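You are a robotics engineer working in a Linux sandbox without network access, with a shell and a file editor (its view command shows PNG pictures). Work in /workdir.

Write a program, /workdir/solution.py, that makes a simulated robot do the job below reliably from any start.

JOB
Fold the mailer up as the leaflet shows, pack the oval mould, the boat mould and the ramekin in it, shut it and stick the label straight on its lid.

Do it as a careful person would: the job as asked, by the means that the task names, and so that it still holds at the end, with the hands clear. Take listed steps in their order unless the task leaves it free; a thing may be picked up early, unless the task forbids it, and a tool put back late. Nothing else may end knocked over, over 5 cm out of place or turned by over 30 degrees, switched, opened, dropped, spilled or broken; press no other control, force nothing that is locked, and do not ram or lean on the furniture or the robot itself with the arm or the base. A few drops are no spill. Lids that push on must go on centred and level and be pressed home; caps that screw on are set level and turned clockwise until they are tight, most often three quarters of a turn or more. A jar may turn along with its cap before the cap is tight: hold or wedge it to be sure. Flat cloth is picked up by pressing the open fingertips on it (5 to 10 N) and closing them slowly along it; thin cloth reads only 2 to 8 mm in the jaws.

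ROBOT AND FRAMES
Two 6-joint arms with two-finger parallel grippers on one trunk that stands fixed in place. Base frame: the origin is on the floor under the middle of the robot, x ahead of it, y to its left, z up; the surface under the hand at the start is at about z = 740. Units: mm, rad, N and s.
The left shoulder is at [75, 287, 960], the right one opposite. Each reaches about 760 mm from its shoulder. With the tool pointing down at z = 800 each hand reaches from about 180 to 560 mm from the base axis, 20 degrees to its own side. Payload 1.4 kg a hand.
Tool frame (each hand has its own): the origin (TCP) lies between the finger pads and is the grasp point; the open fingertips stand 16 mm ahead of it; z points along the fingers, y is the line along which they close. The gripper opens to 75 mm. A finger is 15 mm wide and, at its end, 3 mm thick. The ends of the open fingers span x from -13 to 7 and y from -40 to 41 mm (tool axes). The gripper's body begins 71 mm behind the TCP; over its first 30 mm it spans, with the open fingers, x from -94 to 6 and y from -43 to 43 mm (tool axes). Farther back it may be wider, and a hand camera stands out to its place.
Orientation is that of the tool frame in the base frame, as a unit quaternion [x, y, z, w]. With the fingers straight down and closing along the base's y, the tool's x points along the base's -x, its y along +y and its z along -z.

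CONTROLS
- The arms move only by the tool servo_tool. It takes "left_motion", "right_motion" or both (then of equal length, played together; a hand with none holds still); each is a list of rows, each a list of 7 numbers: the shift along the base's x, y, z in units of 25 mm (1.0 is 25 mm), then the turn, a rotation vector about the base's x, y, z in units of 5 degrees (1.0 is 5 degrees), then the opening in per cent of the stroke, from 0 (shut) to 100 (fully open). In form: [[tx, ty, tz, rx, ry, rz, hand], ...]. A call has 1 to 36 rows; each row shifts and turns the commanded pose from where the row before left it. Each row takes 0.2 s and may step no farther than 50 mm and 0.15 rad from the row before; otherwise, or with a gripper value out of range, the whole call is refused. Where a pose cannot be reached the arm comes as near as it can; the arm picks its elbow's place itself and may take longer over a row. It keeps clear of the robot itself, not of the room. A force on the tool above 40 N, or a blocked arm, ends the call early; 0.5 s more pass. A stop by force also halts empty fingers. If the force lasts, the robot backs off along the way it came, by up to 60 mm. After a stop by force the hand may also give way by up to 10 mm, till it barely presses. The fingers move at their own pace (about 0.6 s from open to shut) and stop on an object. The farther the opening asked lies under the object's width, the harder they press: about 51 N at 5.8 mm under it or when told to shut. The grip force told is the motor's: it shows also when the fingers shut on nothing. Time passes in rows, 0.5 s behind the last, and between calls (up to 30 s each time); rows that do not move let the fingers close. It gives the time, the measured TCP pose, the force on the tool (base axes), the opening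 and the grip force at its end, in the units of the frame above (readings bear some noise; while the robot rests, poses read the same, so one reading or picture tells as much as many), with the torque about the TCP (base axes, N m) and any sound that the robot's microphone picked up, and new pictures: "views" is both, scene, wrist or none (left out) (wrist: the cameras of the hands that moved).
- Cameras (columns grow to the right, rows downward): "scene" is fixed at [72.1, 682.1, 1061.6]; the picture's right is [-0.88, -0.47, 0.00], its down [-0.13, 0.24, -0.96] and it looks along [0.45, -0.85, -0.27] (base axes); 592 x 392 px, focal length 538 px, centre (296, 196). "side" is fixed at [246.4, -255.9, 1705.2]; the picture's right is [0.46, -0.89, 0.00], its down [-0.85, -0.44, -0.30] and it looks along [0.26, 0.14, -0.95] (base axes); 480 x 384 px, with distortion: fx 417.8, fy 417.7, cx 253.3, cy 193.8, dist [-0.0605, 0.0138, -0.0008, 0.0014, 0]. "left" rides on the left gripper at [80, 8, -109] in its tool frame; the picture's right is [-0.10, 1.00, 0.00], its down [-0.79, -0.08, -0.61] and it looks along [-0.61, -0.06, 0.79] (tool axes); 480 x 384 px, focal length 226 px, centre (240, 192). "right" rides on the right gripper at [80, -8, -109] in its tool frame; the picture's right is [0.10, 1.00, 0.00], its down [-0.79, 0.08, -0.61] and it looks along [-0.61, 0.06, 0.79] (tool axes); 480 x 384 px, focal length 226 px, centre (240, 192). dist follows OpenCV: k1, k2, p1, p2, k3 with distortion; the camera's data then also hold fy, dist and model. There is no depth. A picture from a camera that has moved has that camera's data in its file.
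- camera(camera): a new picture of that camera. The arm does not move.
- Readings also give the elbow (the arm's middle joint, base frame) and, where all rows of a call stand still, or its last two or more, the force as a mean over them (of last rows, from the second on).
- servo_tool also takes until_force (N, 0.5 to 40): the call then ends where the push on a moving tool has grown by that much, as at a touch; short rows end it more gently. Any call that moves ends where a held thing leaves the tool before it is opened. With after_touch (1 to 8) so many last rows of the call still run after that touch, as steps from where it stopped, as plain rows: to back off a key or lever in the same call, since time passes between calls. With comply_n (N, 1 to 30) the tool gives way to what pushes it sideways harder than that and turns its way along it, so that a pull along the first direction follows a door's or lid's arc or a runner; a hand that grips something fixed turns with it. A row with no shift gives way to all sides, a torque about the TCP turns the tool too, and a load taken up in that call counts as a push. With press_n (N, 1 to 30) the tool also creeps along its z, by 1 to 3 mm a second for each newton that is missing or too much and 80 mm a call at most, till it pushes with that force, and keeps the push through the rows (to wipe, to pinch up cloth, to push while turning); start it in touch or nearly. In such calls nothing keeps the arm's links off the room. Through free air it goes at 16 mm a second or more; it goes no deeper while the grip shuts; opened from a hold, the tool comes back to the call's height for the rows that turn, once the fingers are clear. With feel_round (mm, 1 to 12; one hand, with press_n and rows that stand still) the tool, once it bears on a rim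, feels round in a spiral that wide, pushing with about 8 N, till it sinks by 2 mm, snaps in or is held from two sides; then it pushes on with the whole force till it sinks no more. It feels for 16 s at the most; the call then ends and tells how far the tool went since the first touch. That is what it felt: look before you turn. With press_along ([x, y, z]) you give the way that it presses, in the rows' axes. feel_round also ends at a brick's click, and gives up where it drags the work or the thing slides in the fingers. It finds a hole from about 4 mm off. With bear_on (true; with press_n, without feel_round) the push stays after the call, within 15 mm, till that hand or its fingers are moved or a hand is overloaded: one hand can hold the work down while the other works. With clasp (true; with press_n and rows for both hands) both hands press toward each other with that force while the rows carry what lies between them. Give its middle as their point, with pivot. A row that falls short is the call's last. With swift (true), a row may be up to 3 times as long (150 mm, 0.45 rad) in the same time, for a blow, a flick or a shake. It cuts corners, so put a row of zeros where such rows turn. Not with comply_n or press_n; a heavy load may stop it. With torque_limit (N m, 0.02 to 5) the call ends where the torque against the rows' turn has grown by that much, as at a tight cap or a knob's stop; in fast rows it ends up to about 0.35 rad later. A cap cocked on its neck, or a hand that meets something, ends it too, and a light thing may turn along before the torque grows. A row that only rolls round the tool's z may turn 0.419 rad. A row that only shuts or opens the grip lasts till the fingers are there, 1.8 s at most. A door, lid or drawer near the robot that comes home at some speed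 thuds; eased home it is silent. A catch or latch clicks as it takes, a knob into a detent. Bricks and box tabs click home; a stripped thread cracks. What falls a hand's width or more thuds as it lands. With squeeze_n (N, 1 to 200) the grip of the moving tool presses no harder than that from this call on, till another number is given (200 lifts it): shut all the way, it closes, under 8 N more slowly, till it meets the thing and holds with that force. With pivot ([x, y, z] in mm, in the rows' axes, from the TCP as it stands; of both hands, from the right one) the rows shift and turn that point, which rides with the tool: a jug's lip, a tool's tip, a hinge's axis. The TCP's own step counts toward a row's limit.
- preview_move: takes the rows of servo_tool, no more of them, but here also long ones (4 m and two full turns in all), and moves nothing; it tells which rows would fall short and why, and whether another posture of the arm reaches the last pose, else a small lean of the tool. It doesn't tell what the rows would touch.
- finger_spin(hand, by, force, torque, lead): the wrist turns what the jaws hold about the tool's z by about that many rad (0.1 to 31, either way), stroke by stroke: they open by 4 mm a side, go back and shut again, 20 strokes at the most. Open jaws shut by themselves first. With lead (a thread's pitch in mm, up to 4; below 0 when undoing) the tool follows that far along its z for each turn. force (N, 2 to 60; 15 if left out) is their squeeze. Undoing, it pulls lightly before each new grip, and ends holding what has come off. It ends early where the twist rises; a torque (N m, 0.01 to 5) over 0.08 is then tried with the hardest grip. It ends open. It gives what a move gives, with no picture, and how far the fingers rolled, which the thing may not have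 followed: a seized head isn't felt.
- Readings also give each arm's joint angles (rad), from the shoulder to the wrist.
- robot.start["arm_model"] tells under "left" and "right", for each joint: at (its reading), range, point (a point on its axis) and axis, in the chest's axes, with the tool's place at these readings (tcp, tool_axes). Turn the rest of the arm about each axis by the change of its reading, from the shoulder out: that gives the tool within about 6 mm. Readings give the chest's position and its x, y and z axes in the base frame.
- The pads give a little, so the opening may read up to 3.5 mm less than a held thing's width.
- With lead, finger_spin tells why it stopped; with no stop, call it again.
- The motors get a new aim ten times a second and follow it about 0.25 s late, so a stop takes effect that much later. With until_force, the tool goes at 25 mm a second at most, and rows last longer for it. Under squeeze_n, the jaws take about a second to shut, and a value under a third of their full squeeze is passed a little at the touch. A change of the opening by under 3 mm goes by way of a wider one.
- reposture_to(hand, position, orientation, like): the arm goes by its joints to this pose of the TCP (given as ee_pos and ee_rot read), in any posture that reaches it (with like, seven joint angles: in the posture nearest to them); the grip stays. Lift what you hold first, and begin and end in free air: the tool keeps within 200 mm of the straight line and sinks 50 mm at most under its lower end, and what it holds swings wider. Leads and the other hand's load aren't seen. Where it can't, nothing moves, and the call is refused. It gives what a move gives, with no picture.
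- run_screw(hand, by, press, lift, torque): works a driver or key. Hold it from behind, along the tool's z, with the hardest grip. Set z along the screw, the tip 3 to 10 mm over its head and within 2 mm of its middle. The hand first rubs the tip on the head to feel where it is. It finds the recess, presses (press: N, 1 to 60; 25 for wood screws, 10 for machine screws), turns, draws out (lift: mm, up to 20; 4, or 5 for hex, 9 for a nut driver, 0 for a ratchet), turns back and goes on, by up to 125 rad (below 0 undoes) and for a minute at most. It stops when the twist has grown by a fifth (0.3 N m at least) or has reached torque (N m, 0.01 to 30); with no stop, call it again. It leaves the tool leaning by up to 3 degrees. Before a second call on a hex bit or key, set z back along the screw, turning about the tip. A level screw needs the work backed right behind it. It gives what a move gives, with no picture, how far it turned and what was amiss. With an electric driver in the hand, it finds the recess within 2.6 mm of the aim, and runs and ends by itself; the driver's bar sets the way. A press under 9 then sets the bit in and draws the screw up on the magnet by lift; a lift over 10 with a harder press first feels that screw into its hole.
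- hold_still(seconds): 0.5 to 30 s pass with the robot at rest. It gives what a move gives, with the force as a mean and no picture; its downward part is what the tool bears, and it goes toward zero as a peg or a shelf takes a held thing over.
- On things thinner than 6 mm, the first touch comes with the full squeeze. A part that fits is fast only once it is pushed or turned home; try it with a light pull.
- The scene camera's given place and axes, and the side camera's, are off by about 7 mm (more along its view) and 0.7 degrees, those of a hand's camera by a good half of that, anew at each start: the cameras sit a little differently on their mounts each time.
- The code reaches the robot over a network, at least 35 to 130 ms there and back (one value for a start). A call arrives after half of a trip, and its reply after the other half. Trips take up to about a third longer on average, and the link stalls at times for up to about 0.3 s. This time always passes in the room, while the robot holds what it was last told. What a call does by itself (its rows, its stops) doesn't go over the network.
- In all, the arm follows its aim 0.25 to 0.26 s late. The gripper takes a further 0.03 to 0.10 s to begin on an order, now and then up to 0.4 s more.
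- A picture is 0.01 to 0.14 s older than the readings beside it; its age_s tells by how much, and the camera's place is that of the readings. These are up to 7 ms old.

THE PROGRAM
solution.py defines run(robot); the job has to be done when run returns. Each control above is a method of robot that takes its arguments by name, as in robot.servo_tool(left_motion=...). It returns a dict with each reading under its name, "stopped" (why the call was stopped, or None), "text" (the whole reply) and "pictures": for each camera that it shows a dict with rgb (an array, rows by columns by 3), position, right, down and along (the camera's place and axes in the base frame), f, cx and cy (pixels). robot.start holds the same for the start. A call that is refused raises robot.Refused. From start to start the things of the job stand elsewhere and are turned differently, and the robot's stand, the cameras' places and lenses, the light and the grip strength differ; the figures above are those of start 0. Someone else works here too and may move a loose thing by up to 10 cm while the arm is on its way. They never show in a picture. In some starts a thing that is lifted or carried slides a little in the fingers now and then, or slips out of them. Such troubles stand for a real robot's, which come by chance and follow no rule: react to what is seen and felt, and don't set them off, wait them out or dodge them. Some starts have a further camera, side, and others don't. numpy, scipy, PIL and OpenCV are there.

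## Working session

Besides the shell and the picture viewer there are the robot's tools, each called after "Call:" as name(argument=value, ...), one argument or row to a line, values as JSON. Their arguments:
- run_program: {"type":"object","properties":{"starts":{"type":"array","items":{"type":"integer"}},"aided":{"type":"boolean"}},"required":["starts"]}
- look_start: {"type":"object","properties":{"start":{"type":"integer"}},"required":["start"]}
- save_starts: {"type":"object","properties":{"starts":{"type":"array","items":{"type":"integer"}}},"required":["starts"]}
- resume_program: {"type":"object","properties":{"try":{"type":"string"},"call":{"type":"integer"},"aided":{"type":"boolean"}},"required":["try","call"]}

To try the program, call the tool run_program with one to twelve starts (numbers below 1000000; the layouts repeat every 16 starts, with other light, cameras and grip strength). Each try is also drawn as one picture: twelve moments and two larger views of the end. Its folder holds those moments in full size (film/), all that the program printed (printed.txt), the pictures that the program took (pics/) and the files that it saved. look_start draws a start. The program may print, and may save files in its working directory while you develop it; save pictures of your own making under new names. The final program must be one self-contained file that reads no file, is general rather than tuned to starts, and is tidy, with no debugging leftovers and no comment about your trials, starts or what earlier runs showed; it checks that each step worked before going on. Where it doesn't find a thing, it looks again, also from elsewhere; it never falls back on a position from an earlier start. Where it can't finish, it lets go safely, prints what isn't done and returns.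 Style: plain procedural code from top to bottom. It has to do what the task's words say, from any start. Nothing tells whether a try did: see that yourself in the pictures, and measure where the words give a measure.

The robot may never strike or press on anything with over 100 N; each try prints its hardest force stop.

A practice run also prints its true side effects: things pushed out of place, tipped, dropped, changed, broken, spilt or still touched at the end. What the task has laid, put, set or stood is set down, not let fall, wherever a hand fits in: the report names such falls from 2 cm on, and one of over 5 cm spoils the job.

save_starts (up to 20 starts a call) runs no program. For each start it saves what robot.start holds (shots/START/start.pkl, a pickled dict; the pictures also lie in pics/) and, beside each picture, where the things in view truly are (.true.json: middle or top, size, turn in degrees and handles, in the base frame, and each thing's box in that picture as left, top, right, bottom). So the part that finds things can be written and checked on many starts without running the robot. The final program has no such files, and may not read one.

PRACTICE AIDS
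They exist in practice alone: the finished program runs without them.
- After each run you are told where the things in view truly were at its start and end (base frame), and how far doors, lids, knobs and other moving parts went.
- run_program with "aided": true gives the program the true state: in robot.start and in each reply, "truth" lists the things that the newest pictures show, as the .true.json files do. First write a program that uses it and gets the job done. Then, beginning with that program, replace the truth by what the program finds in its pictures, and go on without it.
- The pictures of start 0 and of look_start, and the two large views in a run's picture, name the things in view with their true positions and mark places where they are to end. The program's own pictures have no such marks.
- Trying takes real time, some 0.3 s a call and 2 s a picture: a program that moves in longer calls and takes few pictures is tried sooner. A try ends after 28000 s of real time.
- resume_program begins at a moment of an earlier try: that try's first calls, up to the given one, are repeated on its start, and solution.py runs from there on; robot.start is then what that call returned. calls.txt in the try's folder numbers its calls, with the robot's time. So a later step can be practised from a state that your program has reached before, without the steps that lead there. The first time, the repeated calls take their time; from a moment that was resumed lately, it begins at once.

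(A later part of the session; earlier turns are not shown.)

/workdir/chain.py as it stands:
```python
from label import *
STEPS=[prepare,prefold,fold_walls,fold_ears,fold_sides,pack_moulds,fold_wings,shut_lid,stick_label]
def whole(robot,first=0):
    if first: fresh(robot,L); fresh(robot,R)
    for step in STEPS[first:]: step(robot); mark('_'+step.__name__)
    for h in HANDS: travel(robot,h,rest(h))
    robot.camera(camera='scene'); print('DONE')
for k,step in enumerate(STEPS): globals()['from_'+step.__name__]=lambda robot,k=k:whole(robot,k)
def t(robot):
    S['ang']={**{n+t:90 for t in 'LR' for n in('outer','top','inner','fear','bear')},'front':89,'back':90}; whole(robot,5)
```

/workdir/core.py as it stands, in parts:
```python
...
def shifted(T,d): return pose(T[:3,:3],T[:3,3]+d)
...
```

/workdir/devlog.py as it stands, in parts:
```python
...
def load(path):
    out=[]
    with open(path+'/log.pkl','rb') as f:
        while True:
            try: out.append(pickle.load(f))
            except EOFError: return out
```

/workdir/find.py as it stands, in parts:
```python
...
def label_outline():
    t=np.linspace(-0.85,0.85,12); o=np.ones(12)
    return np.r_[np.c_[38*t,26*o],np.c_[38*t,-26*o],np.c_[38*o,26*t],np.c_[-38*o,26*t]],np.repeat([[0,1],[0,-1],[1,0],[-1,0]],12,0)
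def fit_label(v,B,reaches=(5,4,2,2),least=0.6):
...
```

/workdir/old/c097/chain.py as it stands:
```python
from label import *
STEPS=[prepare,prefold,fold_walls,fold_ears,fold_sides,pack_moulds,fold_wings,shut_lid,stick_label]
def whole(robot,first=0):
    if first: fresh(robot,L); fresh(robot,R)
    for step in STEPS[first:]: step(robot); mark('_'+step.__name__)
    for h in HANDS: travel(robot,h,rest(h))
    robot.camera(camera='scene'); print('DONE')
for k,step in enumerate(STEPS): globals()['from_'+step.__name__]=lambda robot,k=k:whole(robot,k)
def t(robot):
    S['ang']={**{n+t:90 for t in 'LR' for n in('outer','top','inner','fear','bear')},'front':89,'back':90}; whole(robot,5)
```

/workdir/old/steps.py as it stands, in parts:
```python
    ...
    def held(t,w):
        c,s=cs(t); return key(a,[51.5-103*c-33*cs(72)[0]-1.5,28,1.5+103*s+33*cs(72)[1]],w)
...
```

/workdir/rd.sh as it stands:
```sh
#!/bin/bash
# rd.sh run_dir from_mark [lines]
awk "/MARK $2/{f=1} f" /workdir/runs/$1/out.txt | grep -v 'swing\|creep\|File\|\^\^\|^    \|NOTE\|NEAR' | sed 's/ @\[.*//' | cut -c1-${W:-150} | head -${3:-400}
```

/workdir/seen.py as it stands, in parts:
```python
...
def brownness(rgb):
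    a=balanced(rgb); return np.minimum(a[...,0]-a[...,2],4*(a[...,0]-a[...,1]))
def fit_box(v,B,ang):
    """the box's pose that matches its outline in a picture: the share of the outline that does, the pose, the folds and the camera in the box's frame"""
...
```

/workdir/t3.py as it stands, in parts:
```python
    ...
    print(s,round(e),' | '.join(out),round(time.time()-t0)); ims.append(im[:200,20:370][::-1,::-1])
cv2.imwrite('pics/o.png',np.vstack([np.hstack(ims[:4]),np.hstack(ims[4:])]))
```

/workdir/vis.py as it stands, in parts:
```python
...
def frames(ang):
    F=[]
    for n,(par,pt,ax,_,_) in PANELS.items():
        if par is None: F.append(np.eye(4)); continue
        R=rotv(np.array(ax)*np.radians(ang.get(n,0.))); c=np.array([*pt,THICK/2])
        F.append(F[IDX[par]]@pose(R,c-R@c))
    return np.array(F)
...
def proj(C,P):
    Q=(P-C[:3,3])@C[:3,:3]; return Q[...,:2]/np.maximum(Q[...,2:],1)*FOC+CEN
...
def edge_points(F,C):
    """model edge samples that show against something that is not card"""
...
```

```bash
cd /workdir && grep -v 'swing\|File\|\^\^\|^    ' runs/103_start34/out.txt | cut -c1-190
```

```text
34 cal 12 [('l', 149, 0.75, 0.6), ('r', 145, 0.75, 0.6), ('l', 150, 0.96, 0.9), ('r', 134, 0.98, 0.7), ('l', 167, 0.77, 0.9), ('l', 175, 0.92, 0.9), ('l', 135, 0.73, 0.5), ('l', 128, 0.71, 0
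42 found ramekin 0.764235481198226
42 found boat 0.8271731793478212
42 found oval 0.8008790187948404
42 table [ 257.9 -428.7] first [363.1   0. ]
42 MARK cal
42 MARK clear
42 MARK _prepare
45 blank [-29.  86.] -18.9
54 drag [-5.5 -2.6 -0. ] [ 2.4 -1.6 -0. ] [-0.3 -3.   0. ] [ 1.8 -2.5  0. ]
55 drag [-5.1 -2.8 -0. ] [ 2.8 -1.4 -0. ] [-0.8 -3.3  0. ] [ 2.1 -2.7  0. ]
56 drag [-5.4 -2.4 -0. ] [ 2.1 -1.  -0. ] [-1.4 -3.6  0. ] [ 2.3 -2.8  0. ]
57 drag [-4.7 -2.  -0. ] [ 1.5 -1.2 -0. ] [-1.9 -3.8  0. ] [ 2.5 -2.9  0. ]
62 blank [-1.9  2.9] -2.8
62 MARK straight
71 up [-67.4  14.9  75.1] front=-0.0 back=-0.0 lid=0.1  @[375.0, -11.0, 742.0] -5 t0
79 touch [-113.7   25.4    4.9] front=-0.0 back=-0.0 lid=0.1  @[375.0, -11.0, 742.0] -5 t0
80 on [-51.7  16.1  88.6] front=-0.0 back=-0.0 lid=0.1  @[375.0, -11.0, 742.0] -5 t0
81 pinch [ -2.3  23.4 125.5] 0.0 front=-0.0 back=-0.0 lid=0.1  @[375.0, -11.0, 742.0] -5 t0
86 blank [-2.5  2.5] -2.9
86 MARK straight
100 up [-60.9  12.3  78.9] front=0.4 back=0.2 lid=0.1  @[375.0, -11.0, 742.0] -5 t0
106 touch [-112.3   26.1    5.2] front=0.4 back=0.2 lid=0.1  @[375.0, -11.0, 742.0] -5 t0
107 on [-50.5  14.6  90. ] front=0.3 back=0.3 lid=0.2  @[375.0, -11.0, 742.0] -5 t0
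108 pinch [ -1.2  26.1 127.5] 0.1 front=0.3 back=0.3 lid=0.2  @[375.0, -11.0, 742.0] -5 t0
113 blank [-2.  3.] -2.8
113 MARK straight
123 up [-73.9  16.5  74.1] front=0.3 back=-0.0 lid=0.1  @[375.0, -11.0, 742.0] -5 t0
128 touch [-113.3   26.1    4.5] front=0.3 back=-0.0 lid=0.1  @[375.0, -11.0, 742.0] -5 t0
129 on [-54.7  17.2  86.3] front=0.2 back=-0.0 lid=0.1  @[375.0, -11.0, 742.0] -5 t0
130 pinch [ -0.5  25.1 126.8] 0.0 front=0.2 back=-0.0 lid=0.1  @[375.0, -11.0, 742.0] -5 t0
135 blank [-2.   3.4] -2.7
135 MARK straight
146 up [-64.8  13.   76.7] front=0.6 back=0.2 lid=0.2  @[375.0, -11.0, 742.0] -5 t0
150 touch [-111.9   25.8    5.2] front=0.6 back=0.2 lid=0.2  @[375.0, -11.0, 742.0] -5 t0
151 on [-51.9  16.3  87.3] front=1.1 back=-0.0 lid=0.1  @[376.0, -11.0, 742.0] -5 t0
152 pinch [  0.6  24.7 126.5] 0.0 front=1.1 back=-0.0 lid=0.1  @[376.0, -11.0, 742.0] -5 t0
154 Traceback (most recent call last):
RuntimeError: the front edge cannot be lifted

154 MARK end
154 END real 370 cpu 31 sim 294.7
```

```bash
cd /workdir && for d in runs/103_*; do echo "== ${d: -2} $(grep -h ' felt \| strip \[' $d/out.txt | sed 's/ @\[.*//; s/^[0-9]* //; s/\] \[.*,.*\]/]/' | cut -c1-24 | tr '\n' ' ')"; grep -h ' tip \[.* lag' $d/out.txt | sed 's/ @\[.*//; s/^[0-9]* tip \[[^]]*\]//' | tr '\n' '|' | cut -c1-260; echo;  done; grep -h 'STOP' runs/103_start{33,35,36,37,40}/out.txt | cut -c1-120
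```

```text
== 32 felt [ 3.3 80.5 56.2] li strip [ 5.  81.  62.6]  strip [-0.1 83.3 55.3] L 
 [ 27.7 -10.  129.6] N 1.5 lag 2.5 lid=18| [  3.9 -14.8 124.2] N 1.8 lag 5.6 lid=37| [ -3.4 -14.2 122.8] N 2.4 lag -0.9 lid=42|

== 33 felt [-1.6 80.9 54.3]  strip [ 0.5 81.8 61.9]  strip [-5.  84.3 55.1]  
 [ 26.9  -8.6 130.1] N 1.5 lag 2.1 lid=19| [  6.8 -10.  121.5] N 1.7 lag 6.0 lid=37| [ -3.5 -12.1 117.6] N 2.4 lag -4.3 lid=45|

== 34 

== 35 felt [ 2.9 79.9 57. ]  strip [ 4.1 81.8 60.2]  strip [ 2.2 83.  55.7]  
 [ 27.5 -11.6 132.9] N 1.5 lag 3.8 back=91 lid=18| [  3.5 -13.2 125. ] N 1.9 lag 5.9 lid=36| [ -3.9 -13.1 122.8] N 2.6 lag -1.1 lid=42|

== 36 felt [ 3.2 78.6 48.1] li strip [-22.6 103.   12.7 felt [ 5.1 79.5 52.8]  strip [ 4.1 79.2 61.5]  strip [-0.5 81.9 55.7]  
 [ 30.5 -11.1 130.6] N 1.5 lag 5.6 lid=18| [ 27.4 -10.9 129.6] N 2.1 lag 2.3 lid=20| [ -4.9 -11.4 121.1] N 2.3 lag -3.0 lid=46|

== 37 felt [-0.1 81.7 55.8]  strip [ 1.  81.6 60.8] L strip [-4.5 83.3 53.4] L 
 [ 29.1 -10.5 130.2] N 1.5 lag 4.1 lid=16| [  8.7 -10.9 123.8] N 1.9 lag 8.9 lid=33| [ -4.1 -13.6 122.4] N 3.0 lag -1.6 lid=42|

== 38 felt [ 1.5 80.2 56.8]  strip [ 2.1 82.  60.1] L strip [ 0.8 83.3 56.6] L 
 [ 27.6  -7.1 133.1] N 1.5 lag 3.9 lid=17| [ -3.2 -11.8 123.9] N 1.9 lag 0.1 lid=41|

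== 39 felt [-1.8 81.2 53.8] li strip [-1.3 82.2 61.3] L strip [-4.2 82.5 56.2]  
 [ 30.4  -8.1 127.9] N 1.5 lag 4.4 lid=17| [ 16.6  -7.7 122.5] N 1.9 lag 13.8 lid=28| [ 15.3  -8.  121.8] N 3.4 lag 12.4 flap=55|

== 40 felt [ 2.  79.2 58.6] ba strip [ 3.4 82.7 60.1]  strip [-1.3 85.4 53. ] L 
 [ 27.3  -9.8 130.4] N 1.5 lag 2.4 lid=17| [  8.9 -10.1 123.1] N 1.7 lag 8.5 lid=35| [ -4.2 -11.7 121.9] N 2.8 lag -1.9 lid=43|

== 41 felt [ 4.3 81.  59. ] li strip [ 6.6 83.6 59.8] L strip [ 2.3 85.7 54.5]  
 [ 28.4 -10.  134.4] N 1.5 lag 5.2 lid=15| [ 25.3  -9.7 133.8] N 2.0 lag 2.2 lid=18| [ -0.6 -11.9 122.9] N 2.3 lag 1.4 lid=40|

== 42 felt [-0.8 79.8 56.4] ba strip [ 1.8 81.4 60.5]  strip [-3.  83.  53.8]  
 [ 27.  -11.7 130.6] N 1.5 lag 2.4 lid=18| [  3.5 -13.6 125.6] N 1.7 lag 6.1 lid=36| [ -3.9 -13.  122.8] N 2.4 lag -1.2 lid=42|

== 43 felt [ 2.1 79.5 57.7] ba strip [ 2.3 82.6 58.9]  strip [-1.9 85.3 53.2]  
 [ 29.1 -11.7 132. ] N 1.5 lag 4.8 lid=16| [  6.6 -13.  125.4] N 2.0 lag 8.4 lid=34| [ -3.8 -13.1 122.3] N 2.9 lag -1.4 lid=42|

98 STOP stopped in row 1 (right hand): the force on the tool passed its limit at 40 N (the reading
287 STOP stopped in row 8 (left hand): the held thing left the tool; the commanded pose is now the 
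288 STOP stopped in row 1 (left hand): the held thing left the tool; the commanded pose is now the 
343 STOP stopped in row 8 (right hand): the held thing left the tool; the commanded pose is now the
161 STOP stopped in row 4 (left hand): the force on the tool passed its limit at 40 N (the readings
346 STOP stopped in row 8 (left hand): the held thing left the tool; the commanded pose is now the 
397 STOP stopped in row 8 (right hand): the held thing left the tool; the commanded pose is now the
678 STOP stopped in row 2 (right hand): the held thing left the tool; the commanded pose is now the
679 STOP stopped in row 4 (right hand): the held thing left the tool; the commanded pose is now the
190 STOP stopped in row 3 (right hand): the force on the tool passed its limit at 40 N (the reading
361 STOP stopped in row 8 (left hand): the held thing left the tool; the commanded pose is now the 
371 STOP stopped in row 3 (left hand): the held thing left the tool; the commanded pose is now the 
756 STOP stopped in row 8 (left hand): the held thing left the tool; the commanded pose is now the 
126 STOP stopped in row 2 (right hand): the force on the tool passed its limit at 40 N (the reading
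309 STOP stopped in row 8 (left hand): the held thing left the tool; the commanded pose is now the 
357 STOP stopped in row 8 (right hand): the held thing left the tool; the commanded pose is now the
115 STOP stopped in row 4 (left hand): the force on the tool passed its limit at 40 N (the readings
389 STOP stopped in row 2 (left hand): the held thing left the tool; the commanded pose is now the 
436 STOP stopped in row 8 (right hand): the held thing left the tool; the commanded pose is now the
```

```bash
cd /workdir && for d in runs/099_* runs/103_*; do echo "== ${d: -2} $(grep -h ' table \[' $d/out.txt | sed 's/.*first//') $(grep -h ' up \[.*front\| touch \[\| on \[.*front' $d/out.txt | sed 's/ @\[.*//; s/^[0-9]* //; s/ lid[=~].*//; s/front[=~][-0-9.]* //' | head -6| tr '\n' ' ')"; done; grep -h ' cal ' runs/103_start34/out.txt | cut -c150-; ls -la runs/103_start34
```

```text
== 16  [382.1   0. ] up [-68.   14.8  75.8] back=0.2 touch [-114.2   24.2    4.3] back=0.2 on [-91.9  25.   72.4] back=22.4 
== 19  [364.5 -15. ] up [-68.3  15.4  73.7] back=0.2 touch [-113.    24.7    3.9] back=0.1 on [-55.1  17.8  86.2] back=0.5 up [-95.   28.5  63. ] back=19.5 touch [-114.1   27.8    4.4] back=4.5 on [-73.8  23.   82. ] back=32.3 
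== 21  [375.6 -15. ] up [-74.6  20.7  72.5] back=0.5 touch [-112.8   23.8    3.6] back=0.5 on [-90.2  25.5  73.6] back=23.3 up [-83.1  25.   65.7] back=25.6 touch [-112.1   24.2    3.6] back=8.1 on [-62.7  21.4  79.4] back=36.5 
== 24  [324.8 -15. ] up [-93.6  28.1  61.8] back=19.4 touch [-108.5   24.     2.6] back=1.3 on [-80.9  25.1  79. ] back=28.2 
== 27  [390.   0.] up [-91.5  29.9  61.9] back=22.4 touch [-100.6   31.1   -2.8] back=5.2 on [-61.8  19.6  83.1] back=38.3 
== 28  [368.   0.] up [-89.   30.   63.3] back=22.9 touch [-101.3   31.1   -3.8] back=4.1 on [-68.3  23.   80.9] back=34.8 
== 29  [374.   24.7] up [-69.7  13.3  73. ] back=-0.0 touch [-113.1   24.8    4.7] back=-0.0 on [-53.9  15.2  88.8] back=-0.0 up [-61.5  11.5  78.3] back=0.1 touch [-115.2   29.2    4.7] back=0.1 on [-87.   28.4  74.5] back=24.2 
== 30  [368.   61.5] up [-90.1  23.9  68.6] back=23.8 touch [-98.7  21.1   1.1] back=6.2 on [-66.4  18.3  82.1] back=35.8 
== 32  [383.   0.] up [-67.2  13.1  75.8] back=0.2 touch [-114.    28.3    3.7] back=0.1 on [-54.8  19.6  86. ] back=0.3 up [-61.4  13.8  78.6] back=0.3 touch [-108.5   23.4    3.5] back=0.3 on [-90.5  24.8  75.5] back=23.6 
== 33  [390. -15.] up [-91.4  28.1  62.8] back=22.6 touch [-101.6   27.1   -4.5] back=3.4 on [-70.7  22.4  80.8] back=34.2 
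== 34  [363.1   0. ] up [-67.4  14.9  75.1] back=-0.0 touch [-113.7   25.4    4.9] back=-0.0 on [-51.7  16.1  88.6] back=-0.0 up [-60.9  12.3  78.9] back=0.2 touch [-112.3   26.1    5.2] back=0.2 on [-50.5  14.6  90. ] back=0.3 
== 35  [366. -15.] up [-69.1  15.4  73.3] back=0.2 touch [-114.4   27.3    3.8] back=0.1 on [-55.5  18.   85.7] back=0.1 up [-95.   28.1  62.6] back=19.3 touch [-102.6   24.9    3.9] back=4.5 on [-73.8  22.5  82. ] back=32.5 
== 36  [368.   -1.3] up [-88.9  30.5  64.5] back=22.8 touch [-99.9  26.2   0.4] back=4.1 on [-71.5  22.3  78.6] back=32.6 
== 37  [374.5 -15. ] up [-71.   16.8  72.3] back=0.1 touch [-110.6   26.4    3.7] back=0.1 on [-89.3  27.5  76.4] back=24.5 
== 38  [370.6 -15. ] up [-68.6  17.6  73.6] back=0.0 touch [-107.4   22.6    3.3] back=-0.0 on [-88.3  23.8  75.7] back=24.7 
== 39  [368.  34.] up [-92.   32.6  62.2] back=21.9 touch [-100.7   26.8   -1.6] back=4.5 on [-68.1  23.3  79.3] back=35.1 
== 40  [323.7 -15. ] up [-67.8  18.4  66.6] back=0.2 touch [-112.    24.7    2.3] back=0.2 on [-57.1  17.9  85.5] back=0.2 up [-91.7  28.7  65. ] back=20.7 touch [-107.7   25.1    2.4] back=1.6 on [-79.9  26.2  78. ] back=28.9 
== 41  [368. -15.] up [-88.   26.9  64.4] back=22.7 touch [-99.4  26.1   0.4] back=4.9 on [-66.3  22.4  81.3] back=35.4 
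== 42  [390.   0.] up [-89.3  30.3  66.3] back=23.4 touch [-101.1   25.7   -1.8] back=4.4 on [-67.3  20.7  82.7] back=35.5 
== 43  [390.   0.] up [-92.6  27.4  63.2] back=22.0 touch [-101.    27.4   -2.7] back=5.3 on [-65.8  21.9  79.2] back=36.5 
('l', 135, 0.73, 0.5), ('l', 128, 0.71, 0.6), ('r', 170, 0.84, 0.9), ('r', 160, 0.86, 0.6), ('r', 126, 0.76, 0.5), ('r', 134, 0.83, 0.6)] [334.8  87.3] -18.4 [-1.4 -0.1  1.4  3.8  1.6 -2.8] [ 2.7 -0.5  0.5 -0.7  0.6  0.2]
total 1332
drwxr-xr-x   2 agent agent    4096 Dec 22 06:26 .
drwxr-xr-x 146 agent agent    4096 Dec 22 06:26 ..
-rw-r--r--   1 agent agent    3290 Jan  1  1970 calls.txt
-rw-r--r--   1 agent agent 1340508 Jan  1  1970 film.png
-rw-r--r--   1 agent agent    3816 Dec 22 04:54 out.txt
-rw-r--r--   1 agent agent       0 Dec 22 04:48 printed.txt
-rw-r--r--   1 agent agent     151 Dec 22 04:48 solution.py
```

```bash
cd /workdir && for s in 33 35 36 37 40; do echo "== $s"; grep -B2 -A3 'STOP.*force' runs/103_start$s/out.txt | grep -v swing | sed 's/ @\[.*//' | cut -c1-130; done; grep -h ' label \[.*\] [-0-9.]*$' runs/103_*/out.txt | cut -c1-80; grep -h ' end \[' runs/103_*/out.txt | grep -v 'oval\|boat\|ramekin'| cut -c1-60
```

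```text
== 33
88 MARK _prefold
92 obs right 0.78 moved [ 1.4 -4.6] -0.6 err [ 0.5 -0.6] 0.5  front=68 back=24
98 STOP stopped in row 1 (right hand): the force on the tool passed its limit at 40 N (the reading
102 more 120 r 47 N 3.0 [-8.5, 3.6, 3.7] back=26 front=118
103 more 130 r 48 N 3.0 [-7.8, 3.9, 3.2] front=129
104 more 137 r 48 N 3.0 [-10.0, 4.7, 5.5] Lfear=-3 Rfear=-3 front=137
== 35
154 up [-95.   28.1  62.6] front=6.1 back=19.3 lid=0.4 back=19 front=6
161 STOP stopped in row 4 (left hand): the force on the tool passed its limit at 40 N (the readings
163 touch [-102.6   24.9    3.9] front=1.2 back=4.5 lid=0.4 back=4 front=1
164 on [-73.8  22.5  82. ] front=6.0 back=32.5 lid=0.5 back=32 front=6
165 pinch [ -5.7  22.8 127.7] 2.6 front=8.0 back=63.2 lid=0.5 back=63 front=8
== 36
188 more 139 r 45 N 4.5 [-9.0, 3.5, 8.0] Lfear=-8 Rfear=-8 front=139
189 more 141 r 46 N 7.5 [-10.2, 3.9, 11.2] Lfear=-13 Rfear=-13 front=141
190 STOP stopped in row 3 (right hand): the force on the tool passed its limit at 40 N (the reading
191 more 140 r 47 N 10.5 [-0.9, 0.9, 4.7] Lfear=-17 Rfear=-17
192 more 144 r 48 N 13.5 [-5.0, 1.2, 17.3] Lfear=-25 Rfear=-25 front=146
193 more 146 r 47 N 13.5 [-10.0, 1.8, 15.9] Lfear=-36 Rfear=-36 front=149
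== 37
124 more 139 r 46 N 4.5 [-9.5, 4.5, 8.1] Lfear=-10 Rfear=-10 front=140
125 more 141 r 45 N 4.5 [-9.6, 3.5, 9.1] Lfear=-14 Rfear=-14 front=141
126 STOP stopped in row 2 (right hand): the force on the tool passed its limit at 40 N (the reading
127 more 140 r 48 N 7.5 [-2.2, 0.8, 4.5] Lfear=-16 Rfear=-16
128 more 146 r 48 N 10.5 [-7.2, 0.5, 16.6] Lfear=-26 Rfear=-26 front=147
129 more 151 r 47 N 10.5 [-10.2, 3.9, 15.6] Lfear=-48 Rfear=-48 front=153
== 40
115 STOP stopped in row 4 (left hand): the force on the tool passed its limit at 40 N (the readings
118 up [-91.7  28.7  65. ] front=6.1 back=20.7 lid=0.4 back=21 front=6
124 touch [-107.7   25.1    2.4] front=1.2 back=1.6 lid=0.4 back=2 front=1
125 on [-79.9  26.2  78. ] front=5.8 back=28.9 lid=0.4 back=29 front=6
722 label [-4.8 -4.6 -4.5] -3.76448034671463
743 label [ 0.7 -7.6 -0.2] -3.738794622204315
756 label [ 0.6 -2.7 -3.8] -4.796884666738671
812 label [-0.9 -3.1 -2.1] -3.9340772101023553
700 label [-8.2 -2.7 -3.9] -4.965118837183206
730 label [ 0.6 -4.3 -5.5] -3.171704046985346
787 label [-5.7 -6.6 -3.1] -2.9699780476363316
731 label [-6.   3.9 -5. ] -3.5957838582403303
653 label [-0.4 -4.1 -3.2] -3.970587780562014
644 label [-0.6 -1.1 -3.5] -4.601749163710406
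721 end [ -4. -19.  59.] yaw -2 3 [797.0, 801.0] tip [ -55.6
742 end [ -0.6 -37.   59. ] yaw -3 3 [797.0, 801.0] tip [ -8
755 end [  1.6 -18.   59. ] yaw -4 2 [798.0, 801.0] tip [ -5
811 end [ -1.1 -15.   59. ] yaw -3 3 [797.0, 801.0] tip [ -6
699 end [ -7.3 -17.9  59. ] yaw -4 3 [797.0, 801.0] tip [ -6
729 end [  2.3 -18.   59. ] yaw -1 3 [797.0, 802.0] tip [ -5
786 end [ -6.8 -22.4  60. ] yaw -2 2 [798.0, 802.0] tip [ -4
730 end [ -3.3 -19.9  59. ] yaw -3 3 [797.0, 801.0] tip [ -5
652 end [  0. -19.  59.] yaw -3 3 [797.0, 801.0] tip [ -79.9
643 end [  0.8 -14.   59. ] yaw -2 3 [797.0, 801.0] tip [ -8
```

```bash
cd /workdir && for d in runs/103_*; do echo "== ${d: -2} $(grep -h 'MARK' $d/out.txt | awk '{printf "%s:%s ", $3, $1}' | sed 's/_[a-z_]*:[0-9]* //g')"; done | cut -c1-330; grep -h ' lid \[.*@' runs/103_*/out.txt | grep -v 'front[=~].*back[=~].*lid[=~]' | sed 's/^[0-9]* //' | cut -c1-120 | head -30
```

```text
== 32 cal:42 clear:90 straight:125 straight:149 pre:172 front:202 back:227 bearR:256 bearL:283 fearR:302 fearL:327 raisedL:337 sideL:356 raisedR:381 sideR:399 oval:442 boat:484 ramekin:522 wingL:566 wingR:602 strip:618 flap:633 shut:666 label:686 end:725 
== 33 cal:42 clear:42 straight:60 pre:88 front:129 back:153 bearR:191 bearL:216 fearR:241 fearL:272 raisedL:282 sideL:309 raisedR:338 sideR:356 oval:403 boat:475 ramekin:539 wingL:589 wingR:622 strip:639 flap:656 shut:687 label:705 end:746 
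== 34 cal:42 clear:42 straight:62 straight:86 straight:113 straight:135 end:154 
== 35 cal:42 clear:92 straight:124 straight:145 pre:168 front:204 back:226 bearR:260 bearL:285 fearR:307 fearL:331 raisedL:341 sideL:364 raisedR:392 sideR:414 oval:463 boat:507 ramekin:548 wingL:598 wingR:632 strip:648 flap:661 shut:693 label:710 end:762 
== 36 cal:42 clear:83 straight:149 pre:172 front:212 back:236 bearR:270 bearL:296 fearR:319 fearL:346 raisedL:356 sideL:387 raisedR:416 sideR:442 oval:487 boat:543 ramekin:592 wingL:645 wingR:680 strip:713 flap:730 shut:763 label:779 end:815 
== 37 cal:42 clear:65 straight:82 pre:108 front:141 back:165 bearR:201 bearL:240 fearR:265 fearL:294 raisedL:304 sideL:326 raisedR:352 sideR:379 oval:421 boat:466 ramekin:499 wingL:543 wingR:577 strip:594 flap:609 shut:646 label:661 end:703 
== 38 cal:42 clear:68 straight:88 pre:109 front:141 back:165 bearR:194 bearL:220 fearR:243 fearL:268 raisedL:278 sideL:296 raisedR:324 sideR:347 oval:410 boat:479 ramekin:524 wingL:571 wingR:602 strip:617 flap:633 shut:667 label:689 end:733 
== 39 cal:42 clear:85 straight:105 pre:127 front:165 back:190 bearR:221 bearL:249 fearR:268 fearL:293 raisedL:303 sideL:329 raisedR:353 sideR:371 oval:417 boat:474 ramekin:514 wingL:566 wingR:597 strip:612 flap:626 end:673 
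== 40 cal:42 clear:62 straight:81 straight:104 pre:129 front:161 back:267 bearR:303 bearL:327 fearR:347 fearL:372 raisedL:382 sideL:405 raisedR:431 sideR:454 oval:516 boat:558 ramekin:589 wingL:636 wingR:668 strip:687 flap:702 shut:735 label:753 end:790 
== 41 cal:42 clear:95 straight:130 pre:153 front:184 back:208 bearR:237 bearL:269 fearR:287 fearL:310 raisedL:320 sideL:338 raisedR:364 sideR:382 oval:437 boat:492 ramekin:529 wingL:576 wingR:608 strip:626 flap:641 shut:673 label:688 end:737 
== 42 cal:42 clear:42 straight:63 pre:84 front:120 back:146 bearR:176 bearL:201 fearR:218 fearL:242 raisedL:252 sideL:275 raisedR:302 sideR:320 oval:366 boat:412 ramekin:454 wingL:499 wingR:531 strip:550 flap:565 shut:598 label:613 end:656 
== 43 cal:42 clear:42 straight:61 pre:78 front:114 back:140 bearR:171 bearL:195 fearR:213 fearL:237 raisedL:247 sideL:265 raisedR:289 sideR:311 oval:376 boat:413 ramekin:446 wingL:489 wingR:521 strip:540 flap:557 shut:591 label:608 end:647 
lid [182.9  47.6 105. ] Louter=4 Ltop=2 back=41 lid=3 @[387.0, -6.0, 749.0] -1 t5
lid [-55.9  40.6 127.7] Louter=-0 front=86 lid=8 @[387.0, -7.0, 742.0] -1 t0
lid [178.4  51.8 100.1] Louter=4 back=42 lid=3 @[390.0, 3.0, 749.0] 0 t5
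lid [-59.7  42.2 123.1] Louter=-0 lid=7 @[390.0, 2.0, 742.0] -1 t0
lid [175.9  47.6 102.7] Louter=4 lid=3 @[404.0, -39.0, 748.0] 1 t4
lid [-58.5  43.1 124.2] Louter=-0 Ltop=2 lid=7 @[404.0, -39.0, 742.0] 1 t0
lid [177.7  50.   99.1] Louter=4 back=42 lid=3 @[386.0, 2.0, 748.0] 1 t5
lid [-59.7  42.2 123.2] Louter=-0 Ltop=2 front=86 lid=7 @[386.0, 1.0, 742.0] 1 t0
lid [178.9  48.3 101.6] Louter=4 Ltop=2 back=42 lid=3 @[395.0, -38.0, 748.0] 1 t4
lid [-58.6  42.2 123.2] Louter=-0 front=86 lid=7 @[395.0, -39.0, 742.0] 1 t0
lid [184.   46.8 106.2] Louter=4 Ltop=2 front=84 lid=3 @[402.0, -37.0, 749.0] 1 t5
lid [-54.4  41.5 131. ] Louter=-0 front=86 lid=8 @[402.0, -37.0, 742.0] 1 t0
lid [183.7  48.8 103.6] Louter=4 front=85 lid=3 @[384.0, 32.0, 749.0] -1 t5
lid [-54.7  39.8 131.2] Louter=-0 Ltop=2 lid=7 @[384.0, 31.0, 742.0] -1 t0
lid [177.2  50.2 104. ] Louter=4 Ltop=2 back=43 lid=3 @[355.0, -40.0, 748.0] 1 t4
lid [-59.2  42.5 125. ] Louter=-0 front=85 lid=7 @[355.0, -40.0, 742.0] 1 t0
lid [178.9  45.8 109.3]  @[353.0, -41.0, 742.0] 0 t0
lid [-61.4  44.4 122.1]  @[353.0, -41.0, 742.0] 0 t0
lid [178.6  45.9 105.2]  @[352.0, -42.0, 742.0] 0 t0
lid [-62.7  44.3 120.8]  @[352.0, -42.0, 742.0] 0 t0
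lid [180.8  45.7 107.2]  @[350.0, -43.0, 742.0] -1 t0
lid [-65.2  44.6 120.4]  @[350.0, -43.0, 742.0] -1 t0
lid [182.   47.8  98.6] Louter=4 back=42 lid=3 @[401.0, -46.0, 749.0] 0 t5
lid [-58.6  42.9 125.8] Louter=-0 Ltop=2 front=86 lid=7 @[401.0, -47.0, 742.0] 0 t0
lid [182.1  49.6 101.1] Louter=4 Ltop=2 back=41 lid=3 @[390.0, 9.0, 749.0] 0 t5
lid [-57.5  41.1 127.7] Louter=-0 lid=8 @[389.0, 8.0, 742.0] 0 t0
lid [185.   49.3 105.3] Louter=4 Ltop=2 lid=3 @[387.0, 10.0, 749.0] 0 t5
lid [-57.3  41.4 127.6] Louter=-0 lid=8 @[387.0, 9.0, 742.0] 0 t0
```

```bash
cd /workdir && W=135 ./rd.sh 103_start40 front 75 | grep -v '(array' | head -62; echo; awk "/MARK shut/{f=1} f" runs/103_start33/out.txt | grep -v swing | cut -c1-170
```

```text
161 MARK front
162 by [222.6  78.2  46.5] 
163 lid [177.2  50.2 104. ] Louter=4 Ltop=2 back=43 lid=3
164 lid [-59.2  42.5 125. ] Louter=-0 front=85 lid=7
172 more 138 r 56 N 6 [3.4, -1.6, 13.3] Lbear=-15 back=144
173 more 140 r 55 N 6 [0.9, 0.1, 15.0] Lbear=-20 Rbear=-20 back=146
174 more 143 r 56 N 9 [4.2, 0.4, 17.8] Lbear=-27 Rbear=-27 back=149
175 more 144 r 56 N 12 [2.4, -0.2, 20.4] Lbear=-33 Rbear=-33 back=150
176 more 148 r 57 N 15 [3.2, -0.7, 22.6] Lbear=-42 Rbear=-42 back=153 front=82 lid=-3
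177 more 152 r 56 N 15 [2.0, -0.4, 22.4] Rbear=-57 back=157 front=79 lid=-9
178 more 155 r 55 N 15 [1.9, -1.4, 22.6] Rbear=-72 back=161 lid=-16
179 more 156 r 56 N 18 [1.0, -1.3, 25.6] Rbear=-76 lid=-18
180 more 157 r 57 N 21 [1.3, -0.4, 28.3] Rbear=-78
181 back Lbear=-40 lid=-3
182 off Rbear=-40
186 obs right 0.73 moved [-2.9 -7.4] -0.4 err [-2.7 -4.1] -0.3  back=94 bearL=-35 bearR=-42
188 by [223.3  81.4  45.9] back=97
189 lid [178.9  45.8 109.3] 
190 lid [-61.4  44.4 122.1] 
198 more 147 r 50 N 6 [5.4, 0.4, 9.3] Rbear=-47 back=153
199 more 151 r 49 N 6 [3.7, 0.2, 12.7] Rbear=-62 back=158 lid=-10
200 more 153 r 50 N 6 [3.3, -0.2, 12.7] Rbear=-69 back=160 lid=-13
201 more 154 r 50 N 9 [3.1, 0.0, 17.1] Rbear=-73 lid=-16
202 more 154 r 50 N 12 [4.2, -0.8, 19.3] Rbear=-75 back=162
203 more 154 r 50 N 15 [2.6, -1.2, 21.2] 
204 more 156 r 53 N 18 [4.0, 0.1, 24.2] Rbear=-77 lid=-18
205 more 156 r 53 N 21 [4.3, -0.5, 27.8] 
206 more 159 r 53 N 24 [3.3, -0.5, 27.7] Rbear=-79
207 back Lbear=-44 lid=-4
208 off Rbear=-44
212 obs right 0.76 moved [-0.9 -1.2] -0.5 err [-2.7 -4.3] -0.8  back=95 bearL=-35 bearR=-45 bearR~-45
214 by [224.2  80.9  46.5] back=98
215 lid [178.6  45.9 105.2] 
216 lid [-62.7  44.3 120.8] 
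224 more 146 r 47 N 6 [5.2, 1.4, 7.6] Lbear=-50 Rbear=-50 back=154
225 more 150 r 46 N 6 [5.4, 0.6, 11.5] Rbear=-64 back=158 lid=-11
226 more 153 r 46 N 6 [6.2, 0.4, 12.1] Rbear=-72 back=160 lid=-15
227 more 154 r 47 N 9 [6.1, 0.8, 16.6] Rbear=-74 lid=-16
228 more 155 r 48 N 12 [5.4, -2.0, 18.8] 
229 more 156 r 48 N 15 [6.3, -0.8, 22.4] Rbear=-77 back=162
230 more 155 r 49 N 18 [5.1, -1.2, 23.7] lid=-18
231 more 153 r 48 N 21 [-0.5, -4.4, 25.3] 
232 more 155 r 50 N 24 [7.0, -0.2, 17.9] 
233 more 157 r 50 N 24 [7.2, 1.5, 28.6] Rbear=-79
234 more 158 r 49 N 24 [6.4, 0.5, 29.2] 
235 back Lbear=-45 lid=-5
236 off Rbear=-45
240 obs right 0.76 moved [-2.  -0.5] -0.7 err [-2.6 -4.8] -0.5  back=96 bearL=-35 bearR=-46 bearR~-46
242 by [223.8  80.4  47.4] back=99
243 lid [180.8  45.7 107.2] 
244 lid [-65.2  44.6 120.4] 

687 MARK shut
687 MARK _shut_lid
694 refit [-2.8 -1.9  2.7] -0.49064196451976216
695 NEAR right {'feeder': -3}
696 NEAR right {'feeder': -3}
697 NEAR right {'feeder': -3}
698 NEAR right {'feeder': -3}
699 NEAR right {'feeder': -3}
703 taken [ 103.3 -343.   135. ] yaw -16 39 [852.0, 899.0] tip [  80.3 -334.2  163.3] [-23.9 193.3 130.1] [404.  -1.]
705 MARK label
709 obs left 0.57 moved [0.8 2.6] -0.1 err [-1.8  2.2] -0.5  outerR~76
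717 over [  4.6 -20.4  90. ] yaw 0 41 [806.0, 854.0] tip [-17.3 -20.1 114.6] [ 41.2 131.5 143.4] [404.  -1.]
721 trim 0.6238532110091743 [-0.3 12.3 -2.7] 3.13317318805454
727 laid [  2.5 -36.3  69. ] yaw -3 3 [800.0, 819.0] tip [-25.7 -31.8  78.1] [ 39.7  37.  180.3] [404.  -1.]
731 out [ -0.6 -37.   60. ] yaw -3 1 [799.0, 801.0] tip [-51.3 -28.   75.9] [ 26.1 -16.5  63.5] [404.  -1.]
742 end [ -0.6 -37.   59. ] yaw -3 3 [797.0, 801.0] tip [ -80.5 -205.   198.1] [ 42.5  37.4 182.5] [404.  -1.]
743 label [ 0.7 -7.6 -0.2] -3.738794622204315
743 MARK _stick_label
746 DONE
746 MARK end
746 END real 1628 cpu 97 sim None
```

```bash
cd /workdir && for d in runs/099_* runs/103_*; do grep -q ' laid ' $d/out.txt && echo "${d: -2} $(awk '/MARK label/{f=1} f' $d/out.txt | grep -h ' obs \| over \| trim \| laid \| out \| end \[' | sed 's/^[0-9]* //; s/ [0-9]* \[[0-9., ]*\] tip.*//; s/obs left.*err/err/; s/  *[a-zA-Z]*~[0-9]*//g; s/\(\.[0-9]\)[0-9]*/\1/g; s/  */ /g' | tr '\n' '|')"; done; ls runs/103_start33 | grep -v obs; ls runs/*/held.pkl | wc -l
```

```text
16 err [-1. 0.6] -0.1|over [ 9.2 -20.9 90. ] yaw 1|trim 0.4 [12.1 -1.1 1.6] 3.6|laid [ -2.7 -18.8 69. ] yaw -2|out [ -5.6 -18.6 63. ] yaw -3|end [ -5.6 -18.6 59. ] yaw -3|
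28 err [-2.6 1.3] 0.4 |over [ 11. -25. 93.] yaw 1|trim 0.5 [ 3.5 -6.9 -1.1] 4.6|laid [ 5. -22. 71.] yaw -3|out [ 2. -22. 65.] yaw -4|end [ 1.5 -20.9 60. ] yaw -4|
32 err [-2.4 1.1] 0.1|over [ 6. -22. 89.] yaw 1|trim 0.4 [ 5.4 -1.3 -1.7] 3.2|laid [ -2. -19. 69.] yaw -2|out [ -4. -19. 61.] yaw -2|end [ -4. -19. 59.] yaw -2|
33 err [-1.8 2.2] -0.5|over [ 4.6 -20.4 90. ] yaw 0|trim 0.6 [-0.3 12.3 -2.7] 3.1|laid [ 2.5 -36.3 69. ] yaw -3|out [ -0.6 -37. 60. ] yaw -3|end [ -0.6 -37. 59. ] yaw -3|
35 err [-0.8 1.2] -0.3|over [ 5.6 -16.8 97. ] yaw 0|trim 0.5 [-1.9 -1.1 -3.3] 4.0|laid [ 4.6 -16.9 70. ] yaw -4|out [ 2.6 -16.9 65. ] yaw -4|end [ 1.6 -18. 59. ] yaw -4|
36 err [-1.3 1.5] -0.3|over [ 7.1 -21.2 93. ] yaw 1|trim 0.6 [ 1. -6.1 -2.7] 3.5|laid [ 1.7 -16.4 70. ] yaw -2|out [ -1.1 -15. 61. ] yaw -3|end [ -1.1 -15. 59. ] yaw -3|
37 err [-0.9 1.4] -0.2|over [ 11.6 -24.2 90. ] yaw 1|trim 0.5 [15.5 -3.1 2.7] 4.3|laid [ -5.3 -17.9 70. ] yaw -3|out [ -7.3 -17.9 63. ] yaw -4|end [ -7.3 -17.9 59. ] yaw -4|
38 err [-1.9 1.8] 0.2|over [ 10. -26. 87.] yaw 0|trim 0.6 [ 4.2 -6.5 -3.4] 3.0|laid [ 4. -19. 68.] yaw -2|out [ 2.3 -18. 62. ] yaw -1|end [ 2.3 -18. 59. ] yaw -1|
40 err [-1.8 2.2] -0.5 |over [ 7.7 -20.7 88. ] yaw 2|trim 0.5 [ 9.3 -0.3 -1.9] 4.3|laid [ -4.2 -22.2 70. ] yaw -2|out [ -6.8 -22.4 59. ] yaw -2|end [ -6.8 -22.4 60. ] yaw -2|
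41 err [-0.5 2.4] 0.3|over [ 4.3 -18.9 94. ] yaw 1|trim 0.4 [ 4.4 -1.7 -1.5] 5.1|laid [ -1.6 -21. 71. ] yaw -3|out [ 0.7 -20. 68. ] yaw -2|end [ -3.3 -19.9 59. ] yaw -3|
42 err [-1.2 1.2] 0.1|over [ 11. -23. 93.] yaw 1|trim 0.6 [ 5.2 -3.7 -2.1] 4.3|laid [ 2. -19. 69.] yaw -2|out [ 1. -19. 67.] yaw -3|end [ 0. -19. 59.] yaw -3|
43 err [-1.1 2.1] -0.2|over [ 10.3 -21.4 97. ] yaw 1|trim 0.6 [ 1.8 -8.6 -1.2] 4.7|laid [ 3.5 -14.1 69. ] yaw -3|out [ 0.8 -14. 61. ] yaw -2|end [ 0.8 -14. 59. ] yaw -2|
calls.txt
film.png
held.pkl
held.png
out.txt
printed.txt
solution.py
stuck.pkl
stuck.png
13
```

```bash
cd /workdir && cat > t23.py <<'E'
import pickle,glob,sys,cv2,numpy as np
from chain import *
tiles=[]
for f in sorted(glob.glob('runs/103_*/'+sys.argv[1]+'.pkl'))[:8]:
    v,B=pickle.load(open(f,'rb')); seen=fit_label(v,B,(14,9,5,3,2),0.3); c=proj(v['C'],B[:3,3]).astype(int); k=3
    im=cv2.resize(cv2.getRectSubPix(v['rgb'],(130,130),(float(c[0]),float(c[1]))),None,fx=k,fy=k,interpolation=cv2.INTER_CUBIC)
    for T,col in((B,(255,0,0)),(seen,(0,0,255))):
        if T is None: continue
        for u in proj(v['C'],at(T,np.c_[label_outline()[0],np.zeros(48)])): cv2.circle(im,tuple(np.int32((u-c+65)*k)),1,col,-1)
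    cv2.putText(im,f[14:16],(5,20),0,0.7,(255,255,0),2); tiles.append(im)
cv2.imwrite('pics/o.png',np.vstack([np.hstack(tiles[:4]),np.hstack(tiles[4:8])])[...,::-1])
E
python3 t23.py held
```

```text
(no output)
```

View /workdir/pics/o.png

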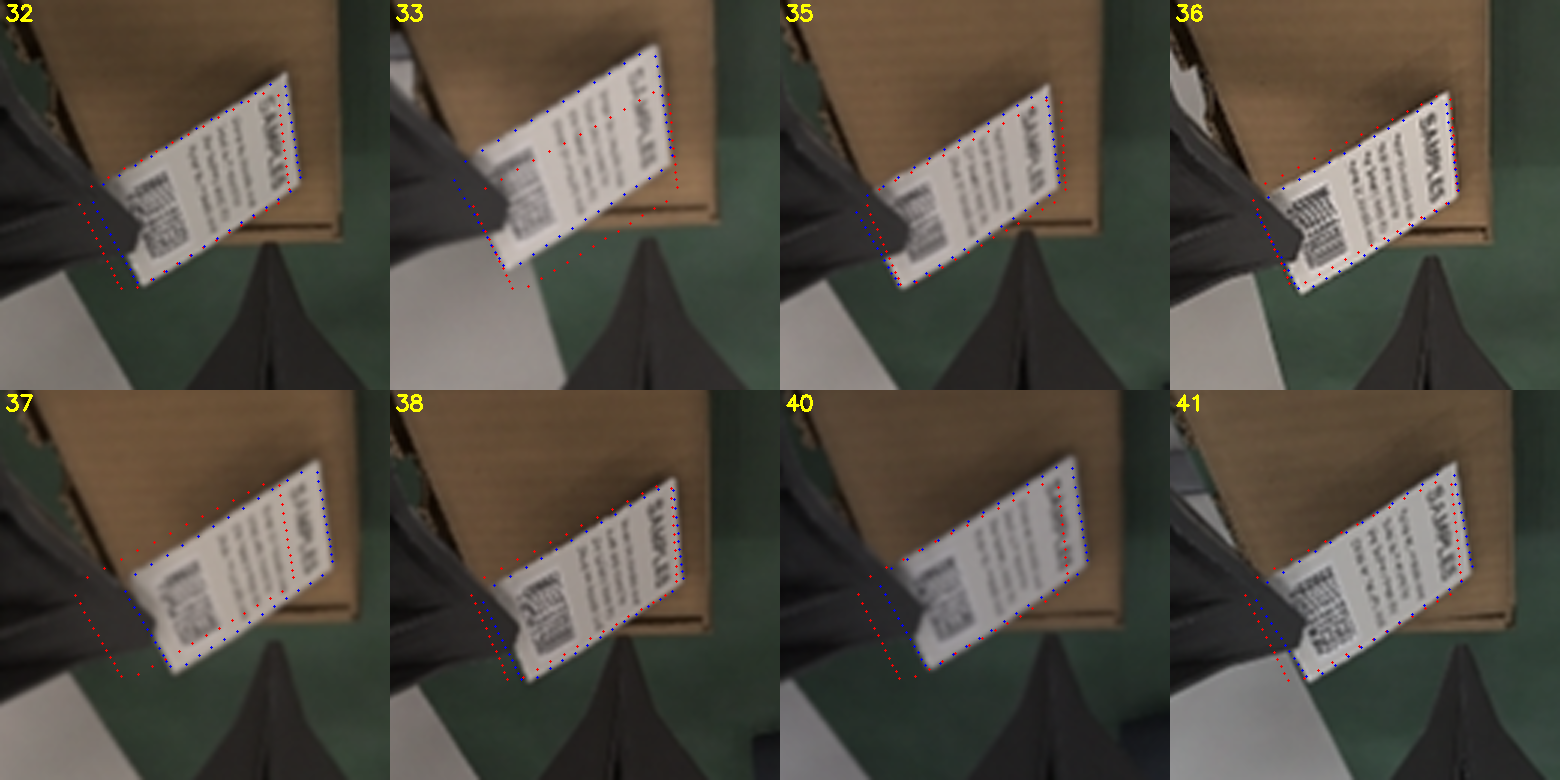

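```bash
cd /workdir && cat t12.py; cat > t24.py <<'E'
import pickle,glob,sys,cv2,numpy as np,seen
from chain import *
tiles=[]
for f in ['runs/103_start33/held.pkl','runs/103_start33/stuck.pkl','runs/103_start35/stuck.pkl','runs/103_start40/stuck.pkl']:
    v,_=pickle.load(open(f,'rb')); _,due=pickle.load(open(f.replace('held','stuck'),'rb')); B=due@shifted(np.eye(4),[0,20,-61])
    ang={**{n+t:90 for t in 'LR' for n in('outer','top','inner','fear','bear','wing')},'front':89,'back':88,'lid':90,'flap':90}
    v['f']=brownness(v['rgb']); share,B2,a2,C=fit_box(v,B,ang); print(round(share,2),(inv(B)@B2)[:2,3],{k:round(a-ang[k]) for k,a in a2.items() if abs(a-ang[k])>3})
    im=cv2.resize(v['rgb'],None,fx=1.6,fy=1.6); i,loc,u,n,sn,oncard,_=edge_points(frames(a2),C)
    for p,o in zip(u[sn],oncard[sn]): cv2.circle(im,tuple(np.int32(p*1.6)),1,(0,128,255) if o else (255,0,0),-1)
    tiles.append(im)
cv2.imwrite('pics/o.png',np.vstack([np.hstack(tiles[:2]),np.hstack(tiles[2:])])[...,::-1])
E
python3 t24.py
```

```text
import pickle,sys
from seen import *
from PIL import Image
ims=[]
for f in sys.argv[1:]:
    o=pickle.load(open('runs/'+f+'.pkl','rb')); v=o['v']; S['box'],S['ang']=o['B0'],o['a0']; fit=sight_box(v); im=v['rgb'].copy()
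    card=colours(v['rgb'])[0]; sil=silhouette(fit[3],fit[2])
    for m,c in((card,(255,255,0)),(sil,(0,255,255)),(v['mask'],(255,0,255))):
        m=(m>0).astype(np.uint8); im[(m-cv2.erode(m,np.ones((3,3))))>0]=c
    ims.append(im); print(f,round(fit[0],2),{k:round(a) for k,a in fit[2].items() if a and abs(a)>5},{k:round(fold_seen(v,fit,k)) for k in o['folded']})
while len(ims)%2: ims.append(ims[0]*0)
Image.fromarray(np.vstack([np.hstack(ims[i:i+2]) for i in range(0,len(ims),2)])).save('pics/o.png')
0.58 [ 0.1 -0.8] {'outerR': 6, 'bearR': -3}
0.62 [ 0.9 -1.6] {'outerL': -5, 'outerR': 7}
0.64 [-0.2  0.2] {'front': -7, 'lid': -10, 'outerL': 3, 'outerR': -3}
0.65 [-0.4  0. ] {'front': -4, 'lid': -8}
```

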